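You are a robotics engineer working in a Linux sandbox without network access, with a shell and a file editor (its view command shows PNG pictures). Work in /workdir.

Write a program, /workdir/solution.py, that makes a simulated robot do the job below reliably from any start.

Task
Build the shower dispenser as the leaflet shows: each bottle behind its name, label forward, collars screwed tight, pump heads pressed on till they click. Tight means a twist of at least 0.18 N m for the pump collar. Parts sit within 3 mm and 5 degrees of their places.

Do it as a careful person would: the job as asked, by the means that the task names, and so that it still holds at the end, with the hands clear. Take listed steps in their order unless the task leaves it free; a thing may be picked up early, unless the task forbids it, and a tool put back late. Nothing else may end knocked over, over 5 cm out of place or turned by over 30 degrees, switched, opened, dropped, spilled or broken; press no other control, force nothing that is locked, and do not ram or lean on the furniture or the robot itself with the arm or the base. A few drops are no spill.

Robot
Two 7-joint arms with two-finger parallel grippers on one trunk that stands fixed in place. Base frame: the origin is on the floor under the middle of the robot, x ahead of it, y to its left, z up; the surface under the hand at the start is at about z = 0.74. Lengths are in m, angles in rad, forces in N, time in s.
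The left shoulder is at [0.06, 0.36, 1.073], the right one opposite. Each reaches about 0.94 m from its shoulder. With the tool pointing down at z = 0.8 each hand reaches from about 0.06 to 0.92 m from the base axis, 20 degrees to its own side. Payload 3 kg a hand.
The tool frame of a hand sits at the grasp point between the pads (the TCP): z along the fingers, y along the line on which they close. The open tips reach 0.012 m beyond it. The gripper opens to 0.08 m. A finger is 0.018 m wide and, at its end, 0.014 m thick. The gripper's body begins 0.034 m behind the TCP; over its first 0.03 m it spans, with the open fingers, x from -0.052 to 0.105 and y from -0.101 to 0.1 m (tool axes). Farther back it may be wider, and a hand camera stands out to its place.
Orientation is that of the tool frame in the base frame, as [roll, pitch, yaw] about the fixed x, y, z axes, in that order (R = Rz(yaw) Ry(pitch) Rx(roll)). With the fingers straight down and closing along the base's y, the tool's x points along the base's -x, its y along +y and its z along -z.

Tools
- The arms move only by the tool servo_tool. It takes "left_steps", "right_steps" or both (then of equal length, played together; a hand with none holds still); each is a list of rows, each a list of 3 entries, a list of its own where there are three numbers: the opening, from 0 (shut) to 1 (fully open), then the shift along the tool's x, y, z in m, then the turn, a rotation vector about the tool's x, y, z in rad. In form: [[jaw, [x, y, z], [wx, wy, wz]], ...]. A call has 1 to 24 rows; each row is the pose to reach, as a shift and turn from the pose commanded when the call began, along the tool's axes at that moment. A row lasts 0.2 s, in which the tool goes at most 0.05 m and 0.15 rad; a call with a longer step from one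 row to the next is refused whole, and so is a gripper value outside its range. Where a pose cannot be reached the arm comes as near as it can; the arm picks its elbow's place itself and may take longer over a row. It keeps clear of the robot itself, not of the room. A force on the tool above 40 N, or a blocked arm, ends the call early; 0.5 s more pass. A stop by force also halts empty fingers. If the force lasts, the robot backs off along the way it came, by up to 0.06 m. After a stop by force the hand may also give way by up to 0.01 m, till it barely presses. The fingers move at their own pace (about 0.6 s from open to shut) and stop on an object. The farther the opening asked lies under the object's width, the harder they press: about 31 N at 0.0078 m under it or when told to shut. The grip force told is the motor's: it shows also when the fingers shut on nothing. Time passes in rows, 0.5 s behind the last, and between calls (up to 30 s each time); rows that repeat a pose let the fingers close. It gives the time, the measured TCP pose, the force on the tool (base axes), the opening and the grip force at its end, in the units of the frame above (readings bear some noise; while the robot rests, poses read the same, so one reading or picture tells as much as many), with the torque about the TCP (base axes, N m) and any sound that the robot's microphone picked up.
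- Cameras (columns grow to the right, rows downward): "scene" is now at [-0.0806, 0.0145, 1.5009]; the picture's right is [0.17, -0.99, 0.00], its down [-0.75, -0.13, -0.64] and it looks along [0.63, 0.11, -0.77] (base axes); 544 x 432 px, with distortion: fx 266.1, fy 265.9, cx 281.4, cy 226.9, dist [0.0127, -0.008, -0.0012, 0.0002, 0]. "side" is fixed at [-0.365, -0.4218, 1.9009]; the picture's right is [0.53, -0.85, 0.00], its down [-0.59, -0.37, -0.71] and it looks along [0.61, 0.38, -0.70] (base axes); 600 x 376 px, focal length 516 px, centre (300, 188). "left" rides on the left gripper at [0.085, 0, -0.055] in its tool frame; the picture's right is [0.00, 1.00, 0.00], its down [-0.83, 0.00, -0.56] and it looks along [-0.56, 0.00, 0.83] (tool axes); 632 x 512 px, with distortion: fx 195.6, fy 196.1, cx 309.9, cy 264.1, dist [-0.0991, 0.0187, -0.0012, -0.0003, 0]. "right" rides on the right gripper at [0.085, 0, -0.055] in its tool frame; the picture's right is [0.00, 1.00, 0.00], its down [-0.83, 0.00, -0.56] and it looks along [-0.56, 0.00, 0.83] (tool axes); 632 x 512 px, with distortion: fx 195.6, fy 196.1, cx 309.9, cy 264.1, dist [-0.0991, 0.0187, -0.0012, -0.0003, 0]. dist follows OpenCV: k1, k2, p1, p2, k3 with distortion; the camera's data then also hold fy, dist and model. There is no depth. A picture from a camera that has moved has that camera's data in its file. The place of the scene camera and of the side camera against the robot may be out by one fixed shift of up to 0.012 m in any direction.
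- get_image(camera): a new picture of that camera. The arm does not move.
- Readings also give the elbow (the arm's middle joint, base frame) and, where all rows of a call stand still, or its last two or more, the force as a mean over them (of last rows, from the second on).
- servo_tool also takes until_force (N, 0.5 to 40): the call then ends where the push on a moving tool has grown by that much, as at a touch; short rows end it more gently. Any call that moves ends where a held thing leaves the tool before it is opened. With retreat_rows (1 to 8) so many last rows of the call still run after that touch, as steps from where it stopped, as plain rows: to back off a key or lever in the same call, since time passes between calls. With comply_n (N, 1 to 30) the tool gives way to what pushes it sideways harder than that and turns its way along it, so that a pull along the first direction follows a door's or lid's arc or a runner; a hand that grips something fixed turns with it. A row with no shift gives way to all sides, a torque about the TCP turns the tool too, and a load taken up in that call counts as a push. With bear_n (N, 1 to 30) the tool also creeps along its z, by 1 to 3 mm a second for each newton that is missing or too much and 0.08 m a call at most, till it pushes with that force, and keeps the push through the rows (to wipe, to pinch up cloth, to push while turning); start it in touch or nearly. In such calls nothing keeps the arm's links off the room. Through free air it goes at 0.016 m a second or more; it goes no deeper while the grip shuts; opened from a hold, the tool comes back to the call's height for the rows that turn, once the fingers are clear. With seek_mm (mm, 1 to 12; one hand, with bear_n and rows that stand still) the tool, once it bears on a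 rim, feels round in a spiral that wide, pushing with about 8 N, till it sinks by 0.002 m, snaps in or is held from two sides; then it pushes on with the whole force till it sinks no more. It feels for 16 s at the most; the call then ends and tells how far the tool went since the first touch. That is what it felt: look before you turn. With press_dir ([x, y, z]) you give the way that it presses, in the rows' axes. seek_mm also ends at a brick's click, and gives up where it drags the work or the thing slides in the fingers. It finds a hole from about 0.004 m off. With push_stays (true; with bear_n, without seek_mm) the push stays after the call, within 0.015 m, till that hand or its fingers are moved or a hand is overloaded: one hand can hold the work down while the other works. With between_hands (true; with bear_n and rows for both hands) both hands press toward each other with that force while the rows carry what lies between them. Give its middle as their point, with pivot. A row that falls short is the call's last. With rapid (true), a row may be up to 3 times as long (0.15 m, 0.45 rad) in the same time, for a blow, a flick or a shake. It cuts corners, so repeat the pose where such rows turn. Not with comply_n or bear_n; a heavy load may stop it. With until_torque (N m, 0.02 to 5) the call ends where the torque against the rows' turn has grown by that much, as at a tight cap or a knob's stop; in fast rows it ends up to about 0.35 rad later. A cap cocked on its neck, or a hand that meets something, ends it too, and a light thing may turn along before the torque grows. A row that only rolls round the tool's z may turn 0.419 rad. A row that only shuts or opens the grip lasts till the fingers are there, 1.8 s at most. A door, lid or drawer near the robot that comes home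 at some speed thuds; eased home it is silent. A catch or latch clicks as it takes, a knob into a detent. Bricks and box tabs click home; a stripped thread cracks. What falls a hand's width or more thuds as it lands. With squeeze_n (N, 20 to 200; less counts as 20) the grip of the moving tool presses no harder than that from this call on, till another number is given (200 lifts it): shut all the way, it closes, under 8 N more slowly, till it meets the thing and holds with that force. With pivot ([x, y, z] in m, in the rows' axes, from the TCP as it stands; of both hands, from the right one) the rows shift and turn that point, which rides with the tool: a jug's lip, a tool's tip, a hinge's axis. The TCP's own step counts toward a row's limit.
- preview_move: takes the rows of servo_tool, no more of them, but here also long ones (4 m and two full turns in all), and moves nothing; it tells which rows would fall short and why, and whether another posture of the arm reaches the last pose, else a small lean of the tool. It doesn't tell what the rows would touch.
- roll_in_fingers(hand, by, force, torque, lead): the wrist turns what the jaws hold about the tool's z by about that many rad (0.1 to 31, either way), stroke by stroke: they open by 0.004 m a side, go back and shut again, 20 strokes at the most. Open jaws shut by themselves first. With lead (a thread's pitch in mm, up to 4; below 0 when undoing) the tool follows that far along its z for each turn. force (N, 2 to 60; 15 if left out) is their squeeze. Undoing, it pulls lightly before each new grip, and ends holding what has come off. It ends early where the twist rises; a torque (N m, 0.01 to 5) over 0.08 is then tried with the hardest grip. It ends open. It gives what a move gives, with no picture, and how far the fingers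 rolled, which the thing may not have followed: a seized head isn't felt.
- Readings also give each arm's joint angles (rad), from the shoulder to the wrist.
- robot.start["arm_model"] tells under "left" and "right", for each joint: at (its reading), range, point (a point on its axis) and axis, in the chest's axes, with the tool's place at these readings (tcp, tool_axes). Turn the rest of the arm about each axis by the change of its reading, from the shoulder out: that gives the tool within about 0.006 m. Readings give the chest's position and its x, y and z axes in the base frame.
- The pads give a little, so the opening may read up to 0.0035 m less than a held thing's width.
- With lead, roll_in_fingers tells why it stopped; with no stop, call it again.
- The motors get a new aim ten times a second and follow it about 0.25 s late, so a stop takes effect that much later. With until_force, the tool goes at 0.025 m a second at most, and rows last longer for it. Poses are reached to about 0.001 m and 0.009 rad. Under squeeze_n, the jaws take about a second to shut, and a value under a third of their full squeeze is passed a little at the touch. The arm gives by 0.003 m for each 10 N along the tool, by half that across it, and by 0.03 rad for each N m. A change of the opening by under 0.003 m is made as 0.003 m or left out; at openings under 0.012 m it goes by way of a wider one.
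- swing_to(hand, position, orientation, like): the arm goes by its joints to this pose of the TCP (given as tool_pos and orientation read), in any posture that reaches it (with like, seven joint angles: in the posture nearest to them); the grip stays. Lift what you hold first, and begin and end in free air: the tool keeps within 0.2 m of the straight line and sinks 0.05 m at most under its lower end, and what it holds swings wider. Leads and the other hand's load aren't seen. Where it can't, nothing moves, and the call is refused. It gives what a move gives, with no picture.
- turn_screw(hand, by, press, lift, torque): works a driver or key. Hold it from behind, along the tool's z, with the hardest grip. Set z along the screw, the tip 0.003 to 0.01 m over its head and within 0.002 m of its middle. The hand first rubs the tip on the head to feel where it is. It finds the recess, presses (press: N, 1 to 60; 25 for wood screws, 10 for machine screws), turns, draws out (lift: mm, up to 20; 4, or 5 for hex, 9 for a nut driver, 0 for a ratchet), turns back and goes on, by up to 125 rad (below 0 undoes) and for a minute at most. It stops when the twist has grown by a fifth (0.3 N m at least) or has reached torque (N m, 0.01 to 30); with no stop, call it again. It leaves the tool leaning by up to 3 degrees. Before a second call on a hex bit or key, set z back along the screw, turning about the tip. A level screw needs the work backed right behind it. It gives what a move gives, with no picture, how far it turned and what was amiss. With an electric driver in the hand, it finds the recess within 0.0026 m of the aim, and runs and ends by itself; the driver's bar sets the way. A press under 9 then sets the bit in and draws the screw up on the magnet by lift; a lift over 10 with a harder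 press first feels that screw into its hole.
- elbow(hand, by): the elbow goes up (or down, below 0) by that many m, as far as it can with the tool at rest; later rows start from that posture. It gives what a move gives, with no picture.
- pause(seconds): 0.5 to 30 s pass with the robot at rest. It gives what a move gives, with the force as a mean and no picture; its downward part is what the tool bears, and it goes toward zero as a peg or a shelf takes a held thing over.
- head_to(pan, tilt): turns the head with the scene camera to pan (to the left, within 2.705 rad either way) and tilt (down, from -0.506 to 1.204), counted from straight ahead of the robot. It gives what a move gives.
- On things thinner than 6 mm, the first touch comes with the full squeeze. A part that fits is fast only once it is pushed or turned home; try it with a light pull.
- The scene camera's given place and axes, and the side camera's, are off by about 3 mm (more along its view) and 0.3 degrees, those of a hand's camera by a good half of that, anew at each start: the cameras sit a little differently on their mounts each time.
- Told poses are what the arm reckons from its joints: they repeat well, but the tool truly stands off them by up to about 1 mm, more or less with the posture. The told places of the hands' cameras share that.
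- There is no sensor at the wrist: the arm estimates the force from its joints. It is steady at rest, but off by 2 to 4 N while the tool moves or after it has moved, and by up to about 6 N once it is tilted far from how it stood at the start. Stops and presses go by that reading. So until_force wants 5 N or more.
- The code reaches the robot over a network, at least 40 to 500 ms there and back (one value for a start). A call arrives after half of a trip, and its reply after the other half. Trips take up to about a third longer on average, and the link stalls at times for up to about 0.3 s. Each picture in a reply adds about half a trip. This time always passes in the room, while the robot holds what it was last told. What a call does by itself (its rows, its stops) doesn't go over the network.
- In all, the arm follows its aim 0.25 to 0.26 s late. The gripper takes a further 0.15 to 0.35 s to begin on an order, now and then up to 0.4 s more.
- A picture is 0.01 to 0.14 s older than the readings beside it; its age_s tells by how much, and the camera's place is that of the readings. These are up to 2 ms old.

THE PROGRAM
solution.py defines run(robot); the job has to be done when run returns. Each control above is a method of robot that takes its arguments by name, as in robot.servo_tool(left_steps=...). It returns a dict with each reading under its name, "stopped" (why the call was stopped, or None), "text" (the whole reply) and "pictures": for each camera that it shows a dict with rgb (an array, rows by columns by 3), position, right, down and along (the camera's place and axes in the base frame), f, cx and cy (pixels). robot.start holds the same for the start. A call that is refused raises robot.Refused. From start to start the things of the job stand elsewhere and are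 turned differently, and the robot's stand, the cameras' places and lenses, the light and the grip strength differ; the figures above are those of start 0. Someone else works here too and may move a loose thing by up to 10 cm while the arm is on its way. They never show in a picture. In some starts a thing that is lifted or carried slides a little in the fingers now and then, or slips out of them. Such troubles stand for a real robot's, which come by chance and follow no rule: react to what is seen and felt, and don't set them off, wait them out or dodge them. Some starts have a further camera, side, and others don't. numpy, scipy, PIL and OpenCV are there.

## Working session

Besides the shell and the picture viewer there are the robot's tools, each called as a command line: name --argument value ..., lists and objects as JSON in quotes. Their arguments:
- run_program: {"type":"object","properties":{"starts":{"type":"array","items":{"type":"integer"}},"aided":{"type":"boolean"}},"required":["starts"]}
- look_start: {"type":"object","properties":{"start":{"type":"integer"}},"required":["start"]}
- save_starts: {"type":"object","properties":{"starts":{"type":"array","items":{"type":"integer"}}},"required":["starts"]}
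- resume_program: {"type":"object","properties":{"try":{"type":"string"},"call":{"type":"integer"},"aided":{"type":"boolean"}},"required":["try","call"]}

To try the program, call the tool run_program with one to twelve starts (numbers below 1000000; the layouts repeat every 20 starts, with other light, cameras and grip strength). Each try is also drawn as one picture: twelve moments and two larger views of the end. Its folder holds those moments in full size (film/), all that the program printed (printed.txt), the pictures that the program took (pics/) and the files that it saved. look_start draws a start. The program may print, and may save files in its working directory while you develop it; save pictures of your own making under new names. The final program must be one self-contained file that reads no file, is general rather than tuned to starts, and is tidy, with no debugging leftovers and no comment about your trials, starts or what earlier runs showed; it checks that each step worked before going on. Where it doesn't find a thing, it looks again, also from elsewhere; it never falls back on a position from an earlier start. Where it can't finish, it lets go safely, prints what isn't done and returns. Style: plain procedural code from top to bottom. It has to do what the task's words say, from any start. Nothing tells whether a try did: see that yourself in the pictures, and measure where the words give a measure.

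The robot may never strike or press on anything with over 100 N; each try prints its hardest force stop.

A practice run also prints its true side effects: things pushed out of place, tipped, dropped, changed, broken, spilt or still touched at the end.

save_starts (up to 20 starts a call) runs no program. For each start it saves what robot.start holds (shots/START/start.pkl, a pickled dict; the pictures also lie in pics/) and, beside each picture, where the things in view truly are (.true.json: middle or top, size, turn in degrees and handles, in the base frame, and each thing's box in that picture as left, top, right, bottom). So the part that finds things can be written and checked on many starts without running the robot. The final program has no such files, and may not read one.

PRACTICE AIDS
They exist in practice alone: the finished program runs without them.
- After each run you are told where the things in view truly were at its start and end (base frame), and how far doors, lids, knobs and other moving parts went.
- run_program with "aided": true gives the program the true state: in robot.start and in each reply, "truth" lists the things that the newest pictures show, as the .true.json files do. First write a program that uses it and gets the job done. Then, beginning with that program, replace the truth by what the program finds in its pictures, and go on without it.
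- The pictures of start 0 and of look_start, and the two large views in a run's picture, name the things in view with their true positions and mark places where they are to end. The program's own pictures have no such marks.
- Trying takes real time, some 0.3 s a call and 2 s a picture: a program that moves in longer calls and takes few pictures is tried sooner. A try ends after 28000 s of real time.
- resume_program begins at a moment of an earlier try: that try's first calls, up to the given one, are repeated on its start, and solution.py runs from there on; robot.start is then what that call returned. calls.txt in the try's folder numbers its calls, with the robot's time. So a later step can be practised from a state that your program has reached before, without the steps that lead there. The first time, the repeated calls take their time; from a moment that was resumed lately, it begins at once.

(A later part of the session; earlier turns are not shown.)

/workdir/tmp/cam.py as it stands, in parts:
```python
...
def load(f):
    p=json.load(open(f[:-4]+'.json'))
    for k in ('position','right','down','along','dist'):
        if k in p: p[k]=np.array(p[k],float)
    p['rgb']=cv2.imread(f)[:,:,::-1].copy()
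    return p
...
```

```bash
cd /workdir; ls; ls tmp runs; cat tmp/base.py; cat tmp/cam.py; cat tmp/up.py
```

```text
pics
runs
shots
solution.py
start0
tmp
runs:
002_start10
003_start0
004_start0
005_start0
006_start0
007_start0
008_start0
009_start0
010_start0
011_start1
011_start10
011_start18
011_start2
011_start3
011_start4
011_start5
011_start9

tmp:
a.png
b.png
base.py
c.png
cam.py
m0.png
m12.png
mont.py
mount.py
o1.py
sum.py
up.py
import numpy as np, cv2, json, pickle
from scipy.spatial.transform import Rotation as Rot
np.set_printoptions(precision=4,suppress=True,linewidth=200)
DOWN=np.diag([-1.,1.,-1.])
def Rz(a): return Rot.from_euler('z',a).as_matrix()
def Ry(a): return Rot.from_euler('y',a).as_matrix()
def Rx(a): return Rot.from_euler('x',a).as_matrix()
def D(deg): return Rz(np.radians(deg))@DOWN
S={}
def note(r):
    S['r']=r
    return r
def pose(h):
    r=S['r']
    return np.array(r[h+'_tool_pos']),Rot.from_euler('xyz',r[h+'_orientation']).as_matrix()
def brief(h,r,tag=''):
    extra={k:v for k,v in r.items() if k not in ('stopped','text','time','truth','pictures') and not k.startswith(('left','right','chest','head'))}
    print(tag,'t',r['time'],r[h+'_tool_pos'],r[h+'_orientation'],'F',r[h+'_contact_force'],'T',r[h+'_wrist_torque'],'open',r[h+'_opening'],r[h+'_grip_force'],extra)
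def go(robot,h,p,R=None,jaw=None,step=0.04,tol=None,**kw):
    if jaw is not None: S[h+'jaw']=jaw
    jaw=S.get(h+'jaw',1.0)
    while True:
        p0,R0=S.get(h+'cmd') or pose(h)
        if R is None: R=R0
        d=R0.T@(np.array(p)-p0); w=Rot.from_matrix(R0.T@R).as_rotvec()
        n=max(1,int(np.ceil(max(np.linalg.norm(d)/step,np.linalg.norm(w)/0.14))))
        rows=[[jaw,(d*(i+1)/n).tolist(),(w*(i+1)/n).tolist()] for i in range(min(n,24))]
        r=note(robot.servo_tool(**{h+'_steps':rows},**kw))
        f=min(n,24)/n
        if r['stopped']:
            print('STOP',r['stopped'][:90]); f=(R0.T@(pose(h)[0]-p0))@d/(d@d)
        S[h+'cmd']=(p0+R0@d*f,R0@Rot.from_rotvec(w*f).as_matrix())
        if n<=24 or r['stopped']: break
    if tol:
        p0,R0=pose(h); print('    err mm',(p0-p)*1000,'mrad',Rot.from_matrix(R0@R.T).as_rotvec()*1000)
    return r
def grip(robot,h,jaw,**kw):
    S[h+'jaw']=jaw
    r=note(robot.servo_tool(**{h+'_steps':[[jaw,[0,0,0],[0,0,0]]]},**kw)); brief(h,r,'grip'); return r
def still(robot,h,n,**kw):
    return note(robot.servo_tool(**{h+'_steps':[[S[h+'jaw'],[0,0,0],[0,0,0]]]*n},**kw))
def look(robot,cam,show=None):
    r=robot.get_image(camera=cam)
    if show:
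        for t in r.get('truth',[]):
            if any(s in t['name'] for s in show.split(',')): print('   truth',t['name'],t['centre'],t.get('yaw'),t.get('tilt'),t.get('foot_top_z'))
    return r['pictures'][cam]
import numpy as np, cv2, json
def load(f):
    p=json.load(open(f[:-4]+'.json'))
    for k in ('position','right','down','along','dist'):
        if k in p: p[k]=np.array(p[k],float)
    p['rgb']=cv2.imread(f)[:,:,::-1].copy()
    return p
def KD(p): return np.array([[p['f'],0,p['cx']],[0,p.get('fy',p['f']),p['cy']],[0,0,1]]),np.array(p.get('dist',np.zeros(5)),float)
def proj(p,X):
    X=np.asarray(X,float); R=np.array([p['right'],p['down'],p['along']])
    c=(X-p['position'])@R.T
    x=c[...,0]/c[...,2]; y=c[...,1]/c[...,2]
    k1,k2,p1,p2,k3=p.get('dist',np.zeros(5))
    r2=x*x+y*y; g=1+k1*r2+k2*r2*r2+k3*r2**3
    xd=x*g+2*p1*x*y+p2*(r2+2*x*x); yd=y*g+p1*(r2+2*y*y)+2*p2*x*y
    return np.stack([p['f']*xd+p['cx'],p.get('fy',p['f'])*yd+p['cy']],-1)
def ortho(p,O,U,V,w,h,s):
    # O centre, U = image right, V = image down
    j,i=np.meshgrid(np.arange(w)-(w-1)/2,np.arange(h)-(h-1)/2)
    X=np.array(O)+s*(j[...,None]*np.array(U)+i[...,None]*np.array(V))
    uv=proj(p,X).astype(np.float32)
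    return cv2.remap(p['rgb'],uv[...,0],uv[...,1],cv2.INTER_CUBIC)
def grid(im,s,step=0.01):
    im=im.copy(); h,w=im.shape[:2]; n=step/s
    ov=im.copy()
    for k in range(-50,51):
        x=int(round((w-1)/2+k*n)); y=int(round((h-1)/2+k*n))
        c=(255,0,0) if k==0 else ((0,255,255) if k%5==0 else (0,255,0))
        cv2.line(ov,(x,0),(x,h),c,1); cv2.line(ov,(0,y),(w,y),c,1)
    return cv2.addWeighted(im,0.7,ov,0.3,0)
def save(f,im): cv2.imwrite(f,np.ascontiguousarray(im[:,:,::-1]))
import sys,cv2,numpy as np
# up.py out scale cols file[:x0,y0,x1,y1] ...   (rotates by 180)
out=sys.argv[1]; sc=float(sys.argv[2]); cols=int(sys.argv[3]); ims=[]
for a in sys.argv[4:]:
    f,_,b=a.partition(':')
    im=cv2.imread(f)
    if b:
        x0,y0,x1,y1=map(int,b.split(',')); im=im[y0:y1,x0:x1]
    if 'scene' not in f and 'side' not in f and 'film' not in f: im=im[::-1,::-1]
    im=cv2.resize(im,None,fx=sc,fy=sc,interpolation=cv2.INTER_CUBIC)
    cv2.putText(im,f.split('/')[-1],(5,15),0,0.5,(0,255,255),1)
    ims.append(im)
H=max(i.shape[0] for i in ims); W=max(i.shape[1] for i in ims)
ims=[cv2.copyMakeBorder(i,0,H-i.shape[0],0,W-i.shape[1],0) for i in ims]
while len(ims)%cols: ims.append(np.zeros_like(ims[0]))
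cv2.imwrite(out,np.vstack([np.hstack(ims[i:i+cols]) for i in range(0,len(ims),cols)]))
```

```bash
cd /workdir; cat solution.py; cat shots/0/pics/*scene*.true.json | head -c 5000
```

```text
import numpy as np, cv2, json, pickle
from scipy.spatial.transform import Rotation as Rot
np.set_printoptions(precision=4,suppress=True,linewidth=200)
DOWN=np.diag([-1.,1.,-1.])
def Rz(a): return Rot.from_euler('z',a).as_matrix()
def Ry(a): return Rot.from_euler('y',a).as_matrix()
def Rx(a): return Rot.from_euler('x',a).as_matrix()
def D(deg): return Rz(np.radians(deg))@DOWN
S={}
def note(r):
    S['r']=r
    return r
def pose(h):
    r=S['r']
    return np.array(r[h+'_tool_pos']),Rot.from_euler('xyz',r[h+'_orientation']).as_matrix()
def brief(h,r,tag=''):
    extra={k:v for k,v in r.items() if k not in ('stopped','text','time','truth','pictures') and not k.startswith(('left','right','chest','head'))}
    print(tag,'t',r['time'],r[h+'_tool_pos'],r[h+'_orientation'],'F',r[h+'_contact_force'],'T',r[h+'_wrist_torque'],'open',r[h+'_opening'],r[h+'_grip_force'],extra)
def go(robot,h,p,R=None,jaw=None,step=0.04,tol=None,**kw):
    if jaw is not None: S[h+'jaw']=jaw
    jaw=S.get(h+'jaw',1.0)
    while True:
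        p0,R0=S.get(h+'cmd') or pose(h)
        if R is None: R=R0
        d=R0.T@(np.array(p)-p0); w=Rot.from_matrix(R0.T@R).as_rotvec()
        n=max(1,int(np.ceil(max(np.linalg.norm(d)/step,np.linalg.norm(w)/0.14))))
        rows=[[jaw,(d*(i+1)/n).tolist(),(w*(i+1)/n).tolist()] for i in range(min(n,24))]
        r=note(robot.servo_tool(**{h+'_steps':rows},**kw))
        f=min(n,24)/n
        if r['stopped']:
            print('STOP',r['stopped'][:90]); f=(R0.T@(pose(h)[0]-p0))@d/(d@d)
        S[h+'cmd']=(p0+R0@d*f,R0@Rot.from_rotvec(w*f).as_matrix())
        if n<=24 or r['stopped']: break
    if tol:
        p0,R0=pose(h); print('    err mm',(p0-p)*1000,'mrad',Rot.from_matrix(R0@R.T).as_rotvec()*1000)
    return r
def grip(robot,h,jaw,**kw):
    S[h+'jaw']=jaw
    r=note(robot.servo_tool(**{h+'_steps':[[jaw,[0,0,0],[0,0,0]]]},**kw)); brief(h,r,'grip'); return r
def still(robot,h,n,**kw):
    return note(robot.servo_tool(**{h+'_steps':[[S[h+'jaw'],[0,0,0],[0,0,0]]]*n},**kw))
def look(robot,cam,show=None):
    r=robot.get_image(camera=cam)
    if show:
        for t in r.get('truth',[]):
            if any(s in t['name'] for s in show.split(',')): print('   truth',t['name'],t['centre'],t.get('yaw'),t.get('tilt'),t.get('foot_top_z'))
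    return r['pictures'][cam]
LOG=[]
def shot(robot,h,tag):
    r=robot.get_image(camera=h); p=dict(r['pictures'][h])
    s=S['r']
    LOG.append(dict(tag=tag,hand=h,pic=p,pos=s[h+'_tool_pos'],ori=s[h+'_orientation'],opening=s[h+'_opening'],joints=s[h+'_joint angles'],elbow=s[h+'_elbow'],truth=r.get('truth')))
    print(tag,s[h+'_tool_pos'],s[h+'_orientation'],s[h+'_joint angles'],s[h+'_elbow'])
def run(robot):
    note(robot.start)
    T=robot.start['truth']
    C=np.array([t for t in T if t['name']=='locking bar'][0]['centre'])+[0.14,0,0]; C[2]=0
    for h in ('left','right'):
        s=robot.start
        LOG.append(dict(tag='start',hand=h,pic=s['pictures'][h],pos=s[h+'_tool_pos'],ori=s[h+'_orientation'],opening=0.08,joints=s[h+'_joint angles'],truth=T,C=C))
    go(robot,'right',C+[-0.15,-0.28,1.05],D(0))
    h='left'
    for tag,p,ps in [('c1',(-0.08,0,0.93),0),('c2',(0,0.02,0.93),-90),('c3',(-0.03,0.05,0.93),-150),('b2',(0,0.24,0.96),-90),('b1',(-0.03,0.24,0.96),0)]:
        go(robot,h,C+p,D(ps)); shot(robot,h,tag)
    for t in T:
        if 'bottle' in t['name']:
            ps=(t['yaw']+90-45+135)%180-135
            go(robot,h,[t['centre'][0],t['centre'][1],0.90],D(ps)); shot(robot,h,t['name'])
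    go(robot,h,C+[-0.15,0.28,1.05],D(0))
    h='right'
    for tag,p,ps in [('c1',(-0.08,0,0.93),0),('c2',(-0.03,-0.03,0.93),90),('c3',(-0.04,-0.05,0.93),150),('p',(0.06,-0.24,0.90),90),('s1',(-0.04,-0.24,0.92),0),('s2',(-0.03,-0.24,0.81),0),('s3',(-0.115,-0.24,0.80),0)]:
        go(robot,h,C+p,D(ps)); shot(robot,h,tag)
    pickle.dump(LOG,open('log.pkl','wb'))
{"time_s": 0.0, "things": [{"name": "locking bar", "centre": [0.42, 0.1, 0.764], "size": [0.236, 0.04, 0.008], "yaw": -90.0, "tilt": 0, "foot_top_z": [0.76, 0.768], "box": [247, 243, 318, 264]}, {"name": "square shampoo bottle", "centre": [0.534, 0.339, 0.81], "size": [0.046, 0.038, 0.116], "yaw": -100.0, "tilt": 0, "foot_top_z": [0.752, 0.868], "box": [213, 197, 233, 226]}, {"name": "dispenser pump", "centre": [0.62, -0.08, 0.808], "size": [0.025, 0.025, 0.104], "yaw": -90.0, "tilt": 0, "foot_top_z": [0.756, 0.86], "box": [338, 198, 346, 206]}, {"name": "square conditioner bottle", "centre": [0.62, 0.28, 0.81], "size": [0.046, 0.038, 0.116], "yaw": -90.0, "tilt": 0, "foot_top_z": [0.752, 0.868], "box": [236, 183, 253, 211]}, {"name": "dispenser pump", "centre": [0.62, -0.14, 0.808], "size": [0.025, 0.025, 0.104], "yaw": -90.0, "tilt": 0, "foot_top_z": [0.756, 0.86], "box": [355, 199, 362, 209]}, {"name": "square shower gel bottle", "centre": [0.602, 0.388, 0.81], "size": [0.046, 0.038, 0.116], "yaw": 88.0, "tilt": 0, "foot_top_z": [0.752, 0.868], "box": [206, 183, 225, 209]}, {"name": "dispenser pump", "centre": [0.62, -0.2, 0.808], "size": [0.025, 0.025, 0.104], "yaw": -90.0, "tilt": 0, "foot_top_z": [0.756, 0.86], "box": [372, 202, 380, 210]}, {"name": "pump collar", "centre": [0.53, -0.075, 0.759], "size": [0.034, 0.034, 0.014], "yaw": -90.0, "tilt": 0, "foot_top_z": [0.752, 0.766], "box": [331, 231, 341, 241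]}, {"name": "pump head", "centre": [0.436, -0.075, 0.761], "size": [0.021, 0.038, 0.018], "yaw": -90.0, "tilt": 0, "foot_top_z": [0.752, 0.77], "box": [331, 251, 339, 262]}, {"name": "pump collar", "centre": [0.53, -0.141, 0.759], "size": [0.034, 0.034, 0.014], "yaw": -90.0, "tilt": 0, "foot_top_z": [0.752, 0.766], "box": [350, 234, 360, 244]}, {"name": "pump head", "centre": [0.436, -0.141, 0.761], "size": [0.021, 0.038, 0.018], "yaw": -90.0, "tilt": 0, "foot_top_z": [0.752, 0.77], "box": [352, 254, 359, 264]}, {"name": "pump collar", "centre": [0.53, -0.207, 0.759], "size": [0.034, 0.034, 0.014], "yaw": -90.0, "tilt": 0, "foot_top_z": [0.752, 0.766], "box": [368, 236, 379, 246]}, {"name": "pump head", "centre": [0.467, -0.184, 0.761], "size": [0.021, 0.038, 0.018], "yaw": 123.0, "tilt": 0, "foot_top_z": [0.752, 0.77], "box": [365, 249, 373, 260]}, {"name": "letter flap of flat 7", "centre": [0.662, -0.496, 1.04], "handles": [[0.662, -0.495, 1.034]], "moves": "turns", "axis": [-1.0, 0.0, 0.0], "pivot": [0.795, -0.496, 1.054], "now": -0.0, "shut_open": [0.0, 80.0], "box": [484, 134, 519, 189]}, {"name": "letter box door of flat 7", "centre": [0.662, -0.496, 1.007], "handles": [[0.639, -0.477, 0.99]], "moves": "turns", "axis": [0.0, 0.0, -1.0], "pivot": [0.795, -0.495, 0.954], "now": 0.0, "shut_open": [0.0, 88.0], "box": [471, 124, 528, 213]}, {"name": "letter box lock of flat 7", "centre": [0.562, -0.51, 0.99], "handles": [[0.564, -0.492, 0.99]], "moves": "turns", "axis": [0.0, -1.0, 0.0], "pivot": [0.564, -0.495, 0.99], "now": 0.0, "shut_open": [0.0, 90.0], "box": [497, 191, 514, 199]}]}
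```

View /workdir/start0/pics/000_scene.png

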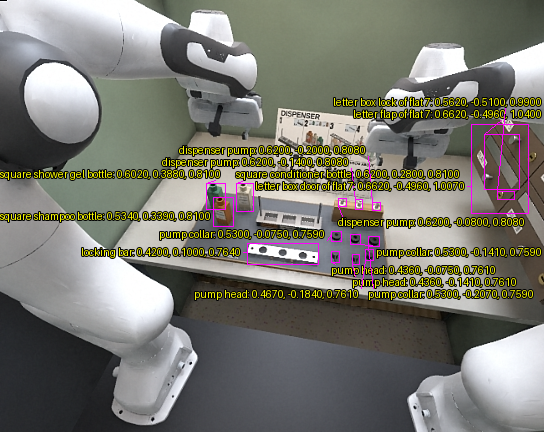

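```bash
cd /workdir; ls runs/011_start1 runs/011_start1/pics | head -60; cat > tmp/dump.py <<'E'
import pickle,sys,cv2,numpy as np
s=sys.argv[1]; tags=sys.argv[2].split(',') if len(sys.argv)>2 else None
L=pickle.load(open(f'runs/011_start{s}/log.pkl','rb'))
ims=[]
for e in L:
    if tags and not any((e['hand'][0]+e['tag']).startswith(t) for t in tags): continue
    im=e['pic']['rgb'][::-1,::-1,::-1].copy()
    cv2.putText(im,e['hand']+' '+e['tag'],(5,15),0,0.5,(0,255,255),1)
    ims.append(im)
cols=3
while len(ims)%cols: ims.append(np.zeros_like(ims[0]))
cv2.imwrite('tmp/a.png',np.vstack([np.hstack(ims[i:i+cols]) for i in range(0,len(ims),cols)]))
E
python tmp/dump.py 1 l
```

```text
runs/011_start1:
calls.txt
film
film.png
log.pkl
pics
printed.txt
solution.py

runs/011_start1/pics:
000_left.json
000_left.png
000_right.json
000_right.png
000_scene.json
000_scene.png
003_left.json
003_left.png
006_left.json
006_left.png
008_left.json
008_left.png
010_left.json
010_left.png
013_left.json
013_left.png
015_left.json
015_left.png
017_left.json
017_left.png
019_left.json
019_left.png
023_right.json
023_right.png
026_right.json
026_right.png
028_right.json
028_right.png
030_right.json
030_right.png
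033_right.json
033_right.png
035_right.json
035_right.png
037_right.json
037_right.png
```

View /workdir/tmp/a.png

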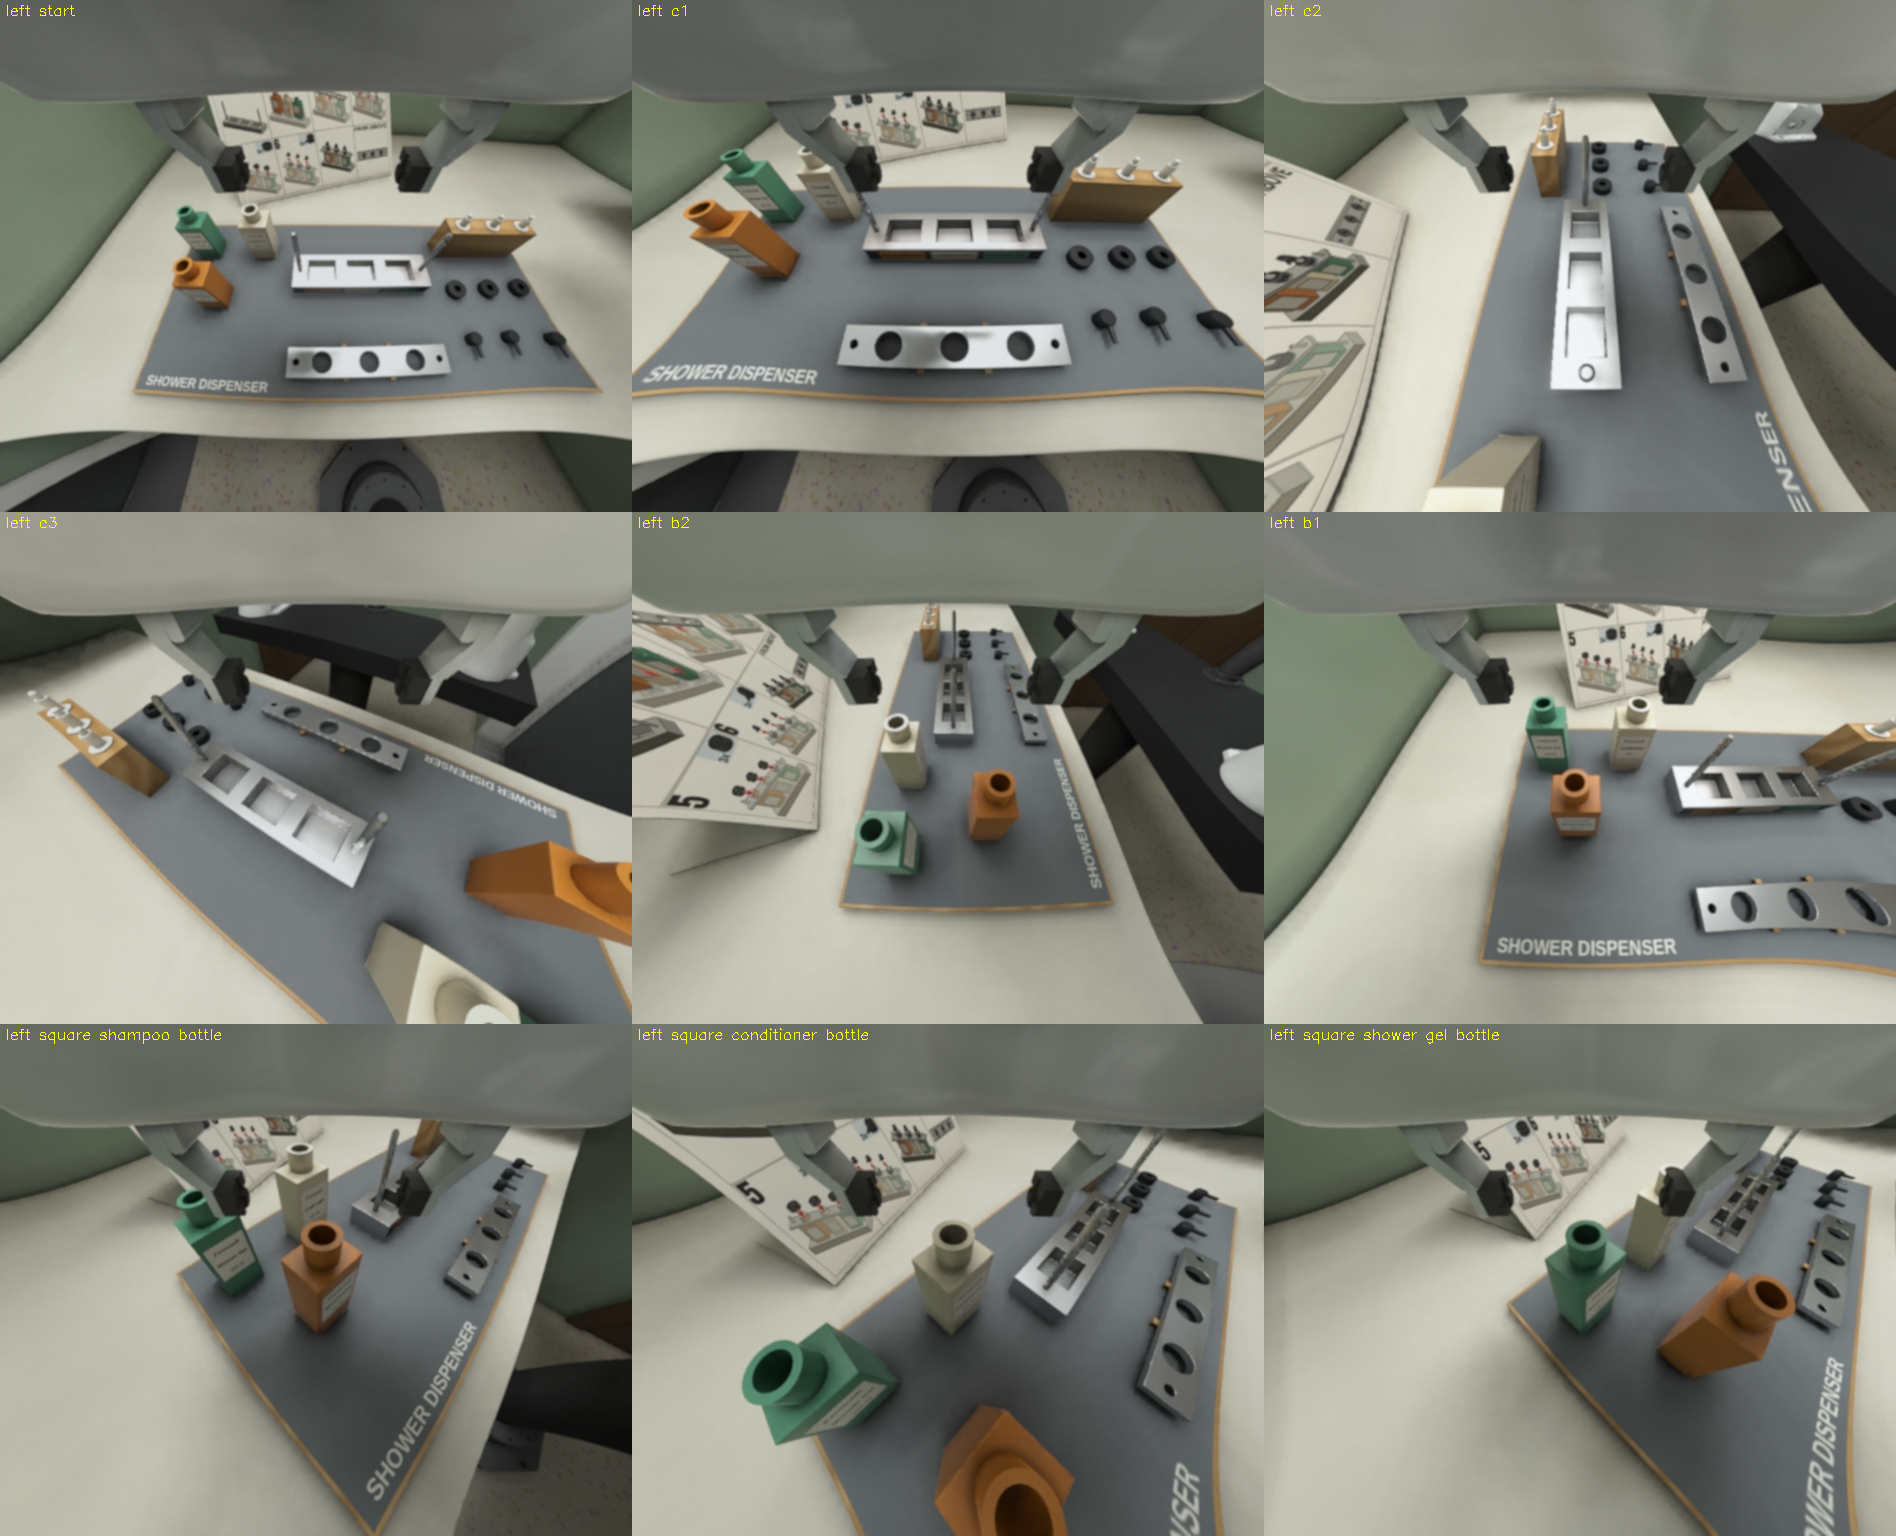

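```bash
cd /workdir; python tmp/dump.py 1 r; cp tmp/a.png tmp/b.png; python tmp/dump.py 1 l
```

```text
(no output)
```

View /workdir/tmp/b.png

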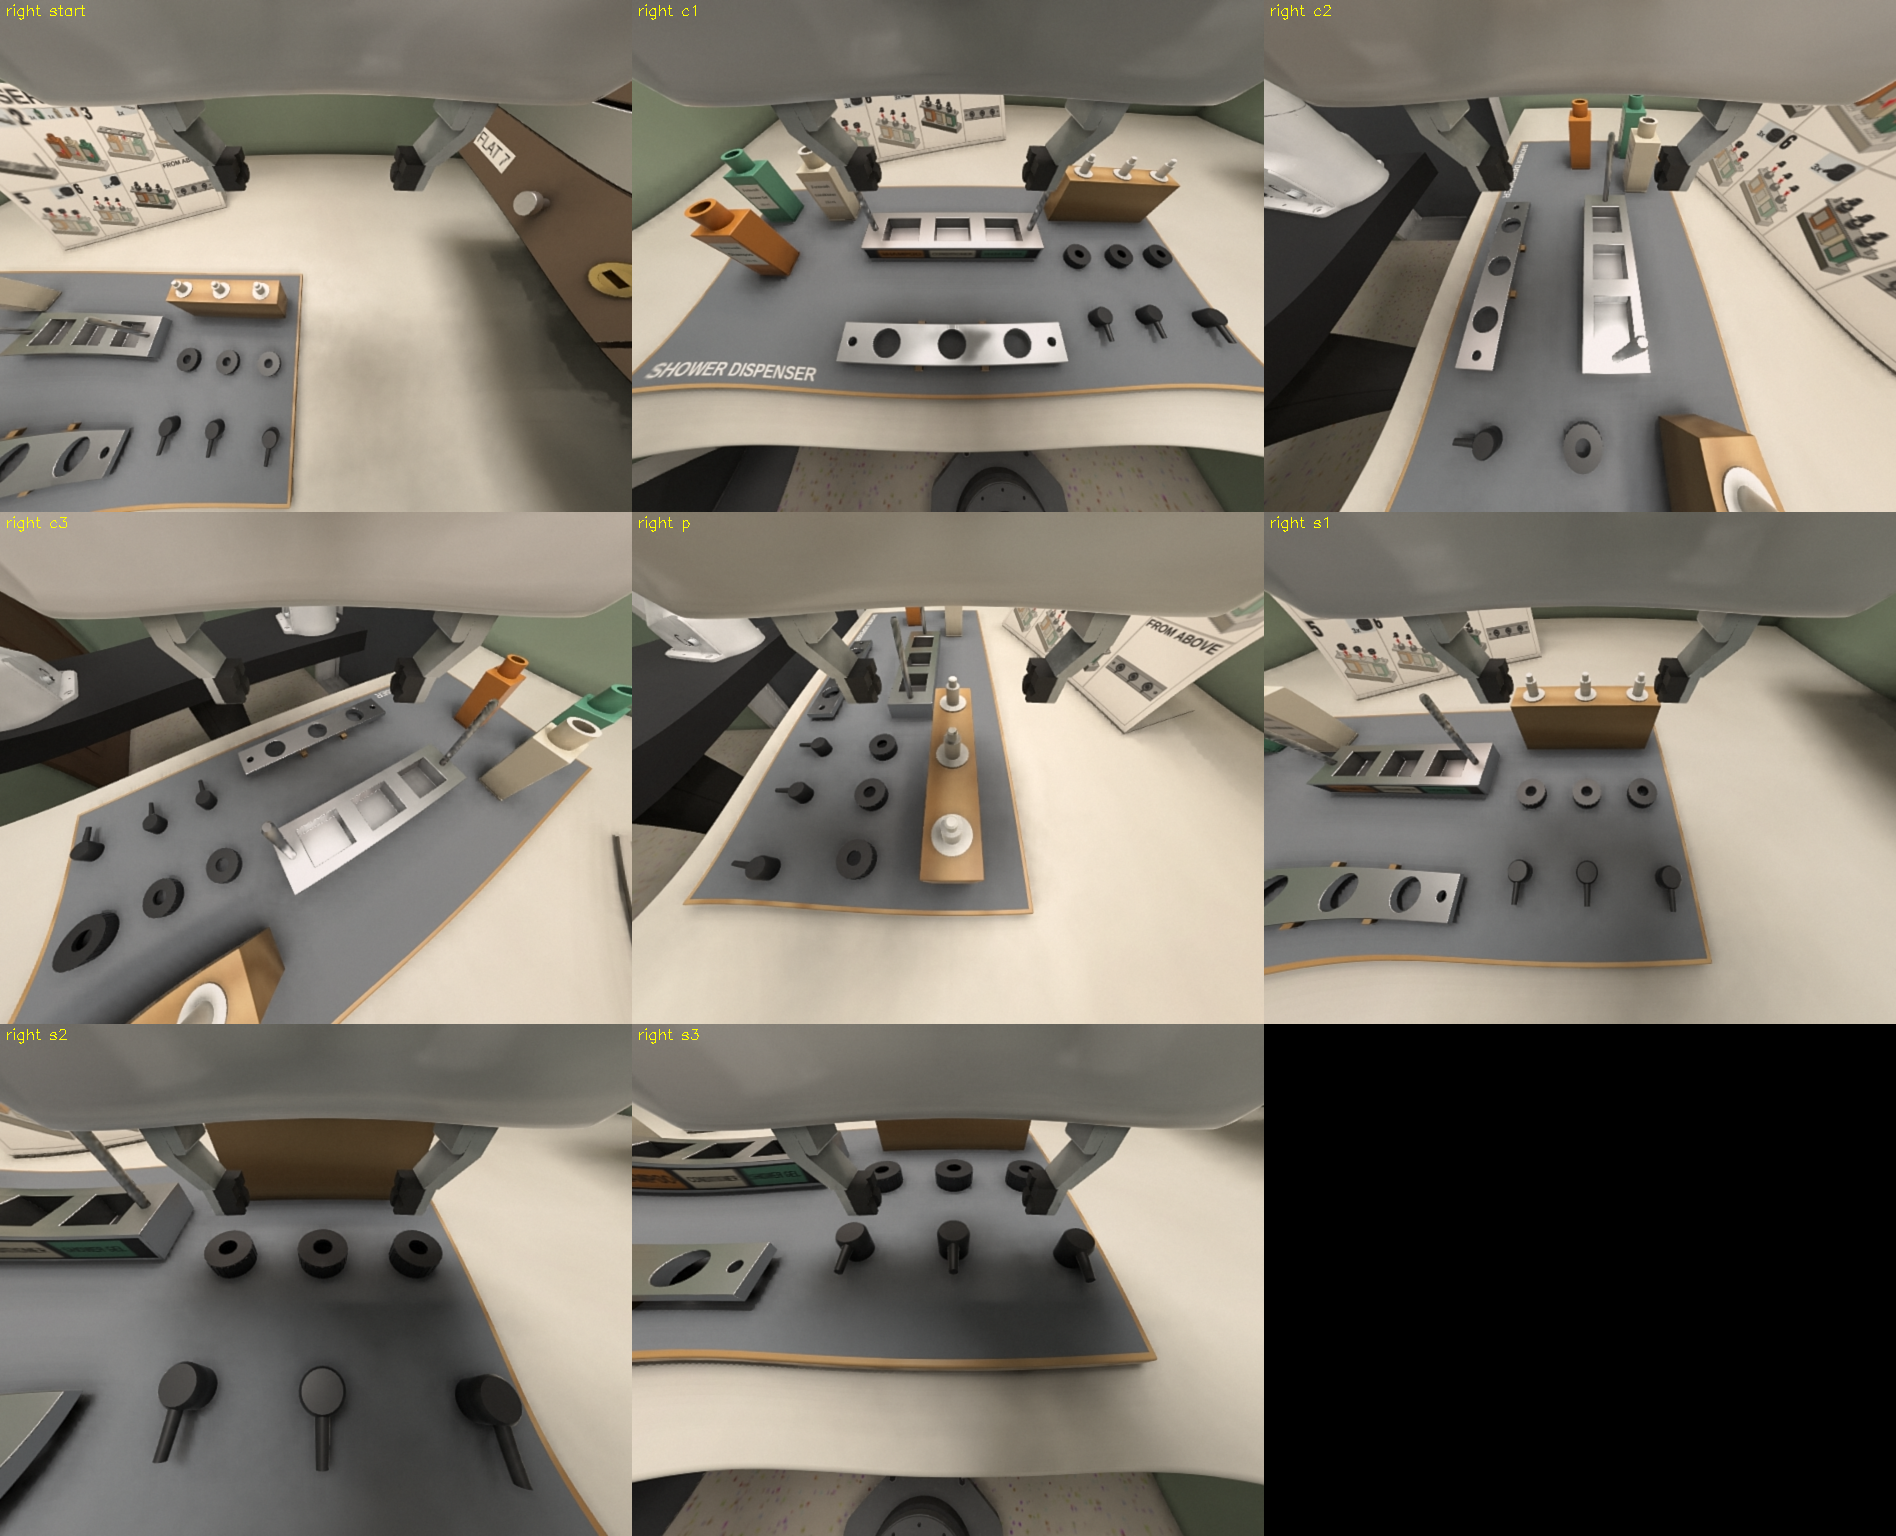

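```bash
cd /workdir; python - <<'E'
import pickle,numpy as np
np.set_printoptions(precision=4,suppress=True,linewidth=200)
s=pickle.load(open('shots/0/start.pkl','rb'))
print([k for k in s])
import json
am=s['arm_model']
for h in am:
    print(h, type(am[h]))
    print(json.dumps(am[h],default=lambda o:np.round(o,4).tolist())[:1500])
for i in range(20):
    s=pickle.load(open(f'shots/{i}/start.pkl','rb'))
    print(i,s['left_tool_pos'],s['right_tool_pos'],s['left_orientation'],s['right_orientation'],s['chest position'],s['left_opening'],list(s['pictures']))
E
grep -h -E "^(c1|c2|c3|b2|p|s2) " runs/011_start4/printed.txt
```

```text
['stopped', 'text', 'time', 'left_tool_pos', 'left_orientation', 'left_contact_force', 'left_wrist_torque', 'left_opening', 'left_grip_force', 'left_joint angles', 'left_elbow', 'right_tool_pos', 'right_orientation', 'right_contact_force', 'right_wrist_torque', 'right_opening', 'right_grip_force', 'right_joint angles', 'right_elbow', 'chest position', 'chest axes', 'head pan, tilt', 'pictures', 'arm_model']
left <class 'dict'>
{"at": [0.08447, -0.03211, 0.04643, 2.07275, 0.0014, 1.10095, 0.1295], "range": [[-2.86234, 2.86234], [-1.72788, 1.72788], [-2.86234, 2.86234], [0.10472, 3.03687], [-2.86234, 2.86234], [-0.57596, 3.12414], [-3.64774, 2.07694]], "point": [[0.06, 0.36, 0.0], [0.06, 0.36, 0.0], [0.0499, 0.3609, 0.3158], [0.1317, 0.3501, 0.3185], [0.5082, 0.3008, 0.2181], [0.5082, 0.3008, 0.2181], [0.5954, 0.2894, 0.1111]], "axis": [[0.0, 0.0, -1.0], [0.0843, 0.9964, 0.0], [0.0319, -0.0027, -0.9995], [0.1304, 0.9915, 0.0015], [-0.8841, 0.1156, 0.4528], [0.1297, 0.9916, 0.0002], [0.0001, -0.0002, 1.0]], "slides": [false, false, false, false, false, false, false], "tcp": [0.5954, 0.2894, 0.0111], "tool_axes": [[-1.0, 0.0006, 0.0001], [0.0006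, 1.0, 0.0002], [-0.0001, 0.0002, -1.0]]}
right <class 'dict'>
{"at": [0.22078, 0.0295, 0.07959, 2.09335, -0.00279, 1.01875, 0.30177], "range": [[-2.86234, 2.86234], [-1.72788, 1.72788], [-2.86234, 2.86234], [0.10472, 3.03687], [-2.86234, 2.86234], [-0.57596, 3.12414], [-3.64774, 2.07694]], "point": [[0.06, -0.36, 0.0], [0.06, -0.36, 0.0], [0.0691, -0.358, 0.3159], [0.1478, -0.3336, 0.3134], [0.5014, -0.2237, 0.1823], [0.5014, -0.2237, 0.1823], [0.5854, -0.1976, 0.0753]], "axis": [[0.0, 0.0, 1.0], [-0.219, 0.9757, 0.0], [0.0287, 0.0064, 0.9996], [-0.2959, 0.9552, 0.0023], [0.813, 0.2531, -0.5244], [-0.2972, 0.9548, 0.0], [0.0001, 0.0, -1.0]], "slides": [false, false, false, false, false, false, false], "tcp": [0.5855, -0.1976, -0.0247], "tool_axes": [[-1.0, 0.0, -0.0001], [0.0, 1.0, 0.0], [0.0001, 0.0, -1.0]]}
0 [0.5953, 0.2895, 1.0842] [0.5855, -0.1978, 1.0483] [-3.142, 0.0, -3.142] [3.142, 0.0, -3.142] [0.0002, -0.0001, 1.0729] 0.08 ['scene', 'right', 'left', 'side']
1 [0.539, 0.2174, 1.0279] [0.6535, -0.2374, 1.0451] [-3.14, 0.0, -3.141] [-3.141, 0.0, 3.142] [-0.0001, 0.0002, 1.0729] 0.08 ['scene', 'right', 'left']
2 [0.5286, 0.2068, 1.0446] [0.4785, -0.281, 1.0822] [3.14, -0.002, 3.141] [3.141, -0.002, 3.142] [-0.0001, 0.0001, 1.073] 0.08 ['scene', 'right', 'left']
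3 [0.5479, 0.1719, 1.0405] [0.5217, -0.3459, 1.0445] [-3.141, 0.0, 3.141] [3.141, 0.0, 3.141] [-0.0, 0.0002, 1.0729] 0.08 ['scene', 'right', 'left']
4 [0.4918, 0.1615, 1.0115] [0.4704, -0.2862, 1.0484] [3.142, 0.0, 3.142] [3.141, 0.0, 3.141] [-0.0001, -0.0001, 1.073] 0.08 ['scene', 'right', 'left']
5 [0.6647, 0.2064, 1.0966] [0.5157, -0.3382, 1.0272] [-3.141, 0.0, -3.141] [3.141, -0.001, 3.141] [-0.0001, 0.0001, 1.073] 0.0802 ['scene', 'right', 'left']
6 [0.5114, 0.194, 1.0398] [0.5504, -0.2932, 1.0854] [-3.142, 0.0, 3.14] [-3.142, 0.0, 3.141] [0.0001, -0.0, 1.0731] 0.0799 ['scene', 'right', 'left']
7 [0.6348, 0.212, 1.0005] [0.5566, -0.3327, 1.0436] [3.141, 0.0, -3.141] [3.142, 0.0, -3.142] [0.0, -0.0001, 1.073] 0.08 ['scene', 'right', 'left']
8 [0.5369, 0.105, 1.0408] [0.5889, -0.3433, 1.0659] [-3.141, 0.0, 3.142] [-3.142, 0.0, 3.141] [0.0, -0.0, 1.073] 0.08 ['scene', 'right', 'left']
9 [0.4794, 0.0742, 1.0387] [0.4514, -0.4375, 1.0244] [3.142, 0.0, -3.141] [-3.142, 0.0, -3.142] [0.0, 0.0001, 1.0731] 0.0799 ['scene', 'right', 'left']
10 [0.5308, 0.323, 1.0893] [0.5833, -0.1444, 1.048] [3.142, 0.0, -3.141] [3.141, 0.0, 3.142] [-0.0001, -0.0, 1.073] 0.08 ['scene', 'right', 'left']
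11 [0.599, 0.2367, 1.1072] [0.5187, -0.2281, 1.0707] [3.141, 0.0, -3.142] [-3.142, -0.002, -3.14] [0.0001, 0.0001, 1.0729] 0.08 ['scene', 'right', 'left', 'side']
12 [0.621, 0.1662, 1.1043] [0.5444, -0.2695, 1.0112] [3.141, 0.0, -3.141] [-3.141, 0.0, -3.141] [0.0, 0.0001, 1.073] 0.08 ['scene', 'right', 'left']
13 [0.6343, 0.2278, 1.0017] [0.4964, -0.2585, 1.0381] [3.141, 0.0, 3.141] [3.141, 0.0, -3.141] [-0.0001, 0.0, 1.0731] 0.08 ['scene', 'right', 'left']
14 [0.622, 0.1333, 1.001] [0.5794, -0.3128, 1.0448] [3.138, 0.0, 3.142] [-3.141, 0.0, 3.141] [-0.0001, -0.0001, 1.0728] 0.0802 ['scene', 'right', 'left']
15 [0.6344, 0.2296, 1.0858] [0.5591, -0.2878, 1.0041] [-3.142, 0.0, 3.142] [-3.141, 0.0, -3.14] [0.0, 0.0002, 1.0729] 0.0801 ['scene', 'right', 'left']
16 [0.5435, 0.2194, 1.013] [0.4765, -0.1991, 1.0636] [-3.141, 0.0, 3.141] [3.141, 0.0, -3.141] [0.0, 0.0001, 1.0731] 0.0801 ['scene', 'right', 'left']
17 [0.4059, 0.0666, 1.0753] [0.4866, -0.3971, 1.0478] [3.141, 0.002, -3.141] [-3.142, 0.0, 3.142] [-0.0001, 0.0001, 1.0732] 0.0799 ['scene', 'right', 'left']
18 [0.4818, 0.059, 1.0382] [0.3943, -0.3577, 1.055] [3.141, 0.0, 3.141] [3.141, 0.004, -3.138] [0.0, 0.0001, 1.0732] 0.08 ['scene', 'right', 'left']
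19 [0.5924, 0.2648, 1.0847] [0.58, -0.2553, 1.066] [3.14, 0.0, 3.14] [-3.141, 0.0, -3.14] [0.0001, 0.0, 1.0731] 0.0801 ['scene', 'right', 'left']
c1 [0.6795, 0.0001, 0.9295] [3.14, -0.002, 3.142] [0.428, 0.67, 0.126, 1.463, -0.093, 1.018, 0.576] [0.293, 0.2418, 1.2698]
c2 [0.7603, 0.0202, 0.9295] [-3.136, 0.0, 1.569] [0.258, 0.963, 0.349, 0.99, -0.3, 1.239, -1.007] [0.346, 0.2549, 1.1899]
c3 [0.73, 0.0494, 0.929] [-3.138, -0.004, 0.518] [0.068, 0.819, 0.527, 1.316, -0.426, 1.119, -1.981] [0.336, 0.3, 1.2368]
b2 [0.7603, 0.2396, 0.9599] [3.141, 0.003, 1.574] [-0.096, 0.635, 0.34, 1.478, -0.225, 1.066, -1.276] [0.312, 0.3569, 1.2811]
c1 [0.6796, -0.0005, 0.9296] [-3.138, -0.002, 3.14] [0.394, 0.672, 0.171, 1.464, -0.127, 1.019, 0.597] [0.295, -0.247, 1.27]
c2 [0.7298, -0.0301, 0.9297] [-3.141, 0.002, -1.567] [0.176, 0.817, 0.41, 1.269, -0.326, 1.119, -0.962] [0.332, -0.2782, 1.2339]
c3 [0.7197, -0.0502, 0.9293] [3.14, -0.002, -0.522] [0.023, 0.798, 0.578, 1.377, -0.457, 1.101, -1.951] [0.3328, -0.3091, 1.2439]
p [0.8197, -0.2406, 0.9] [3.14, 0.0, -1.571] [-0.049, 0.941, 0.337, 1.108, -0.298, 1.141, -1.288] [0.3619, -0.348, 1.196]
s2 [0.7306, -0.2404, 0.811] [-3.141, 0.002, -3.141] [0.086, 0.75, 0.103, 1.663, -0.105, 0.731, 0.239] [0.3339, -0.3281, 1.2478]
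```

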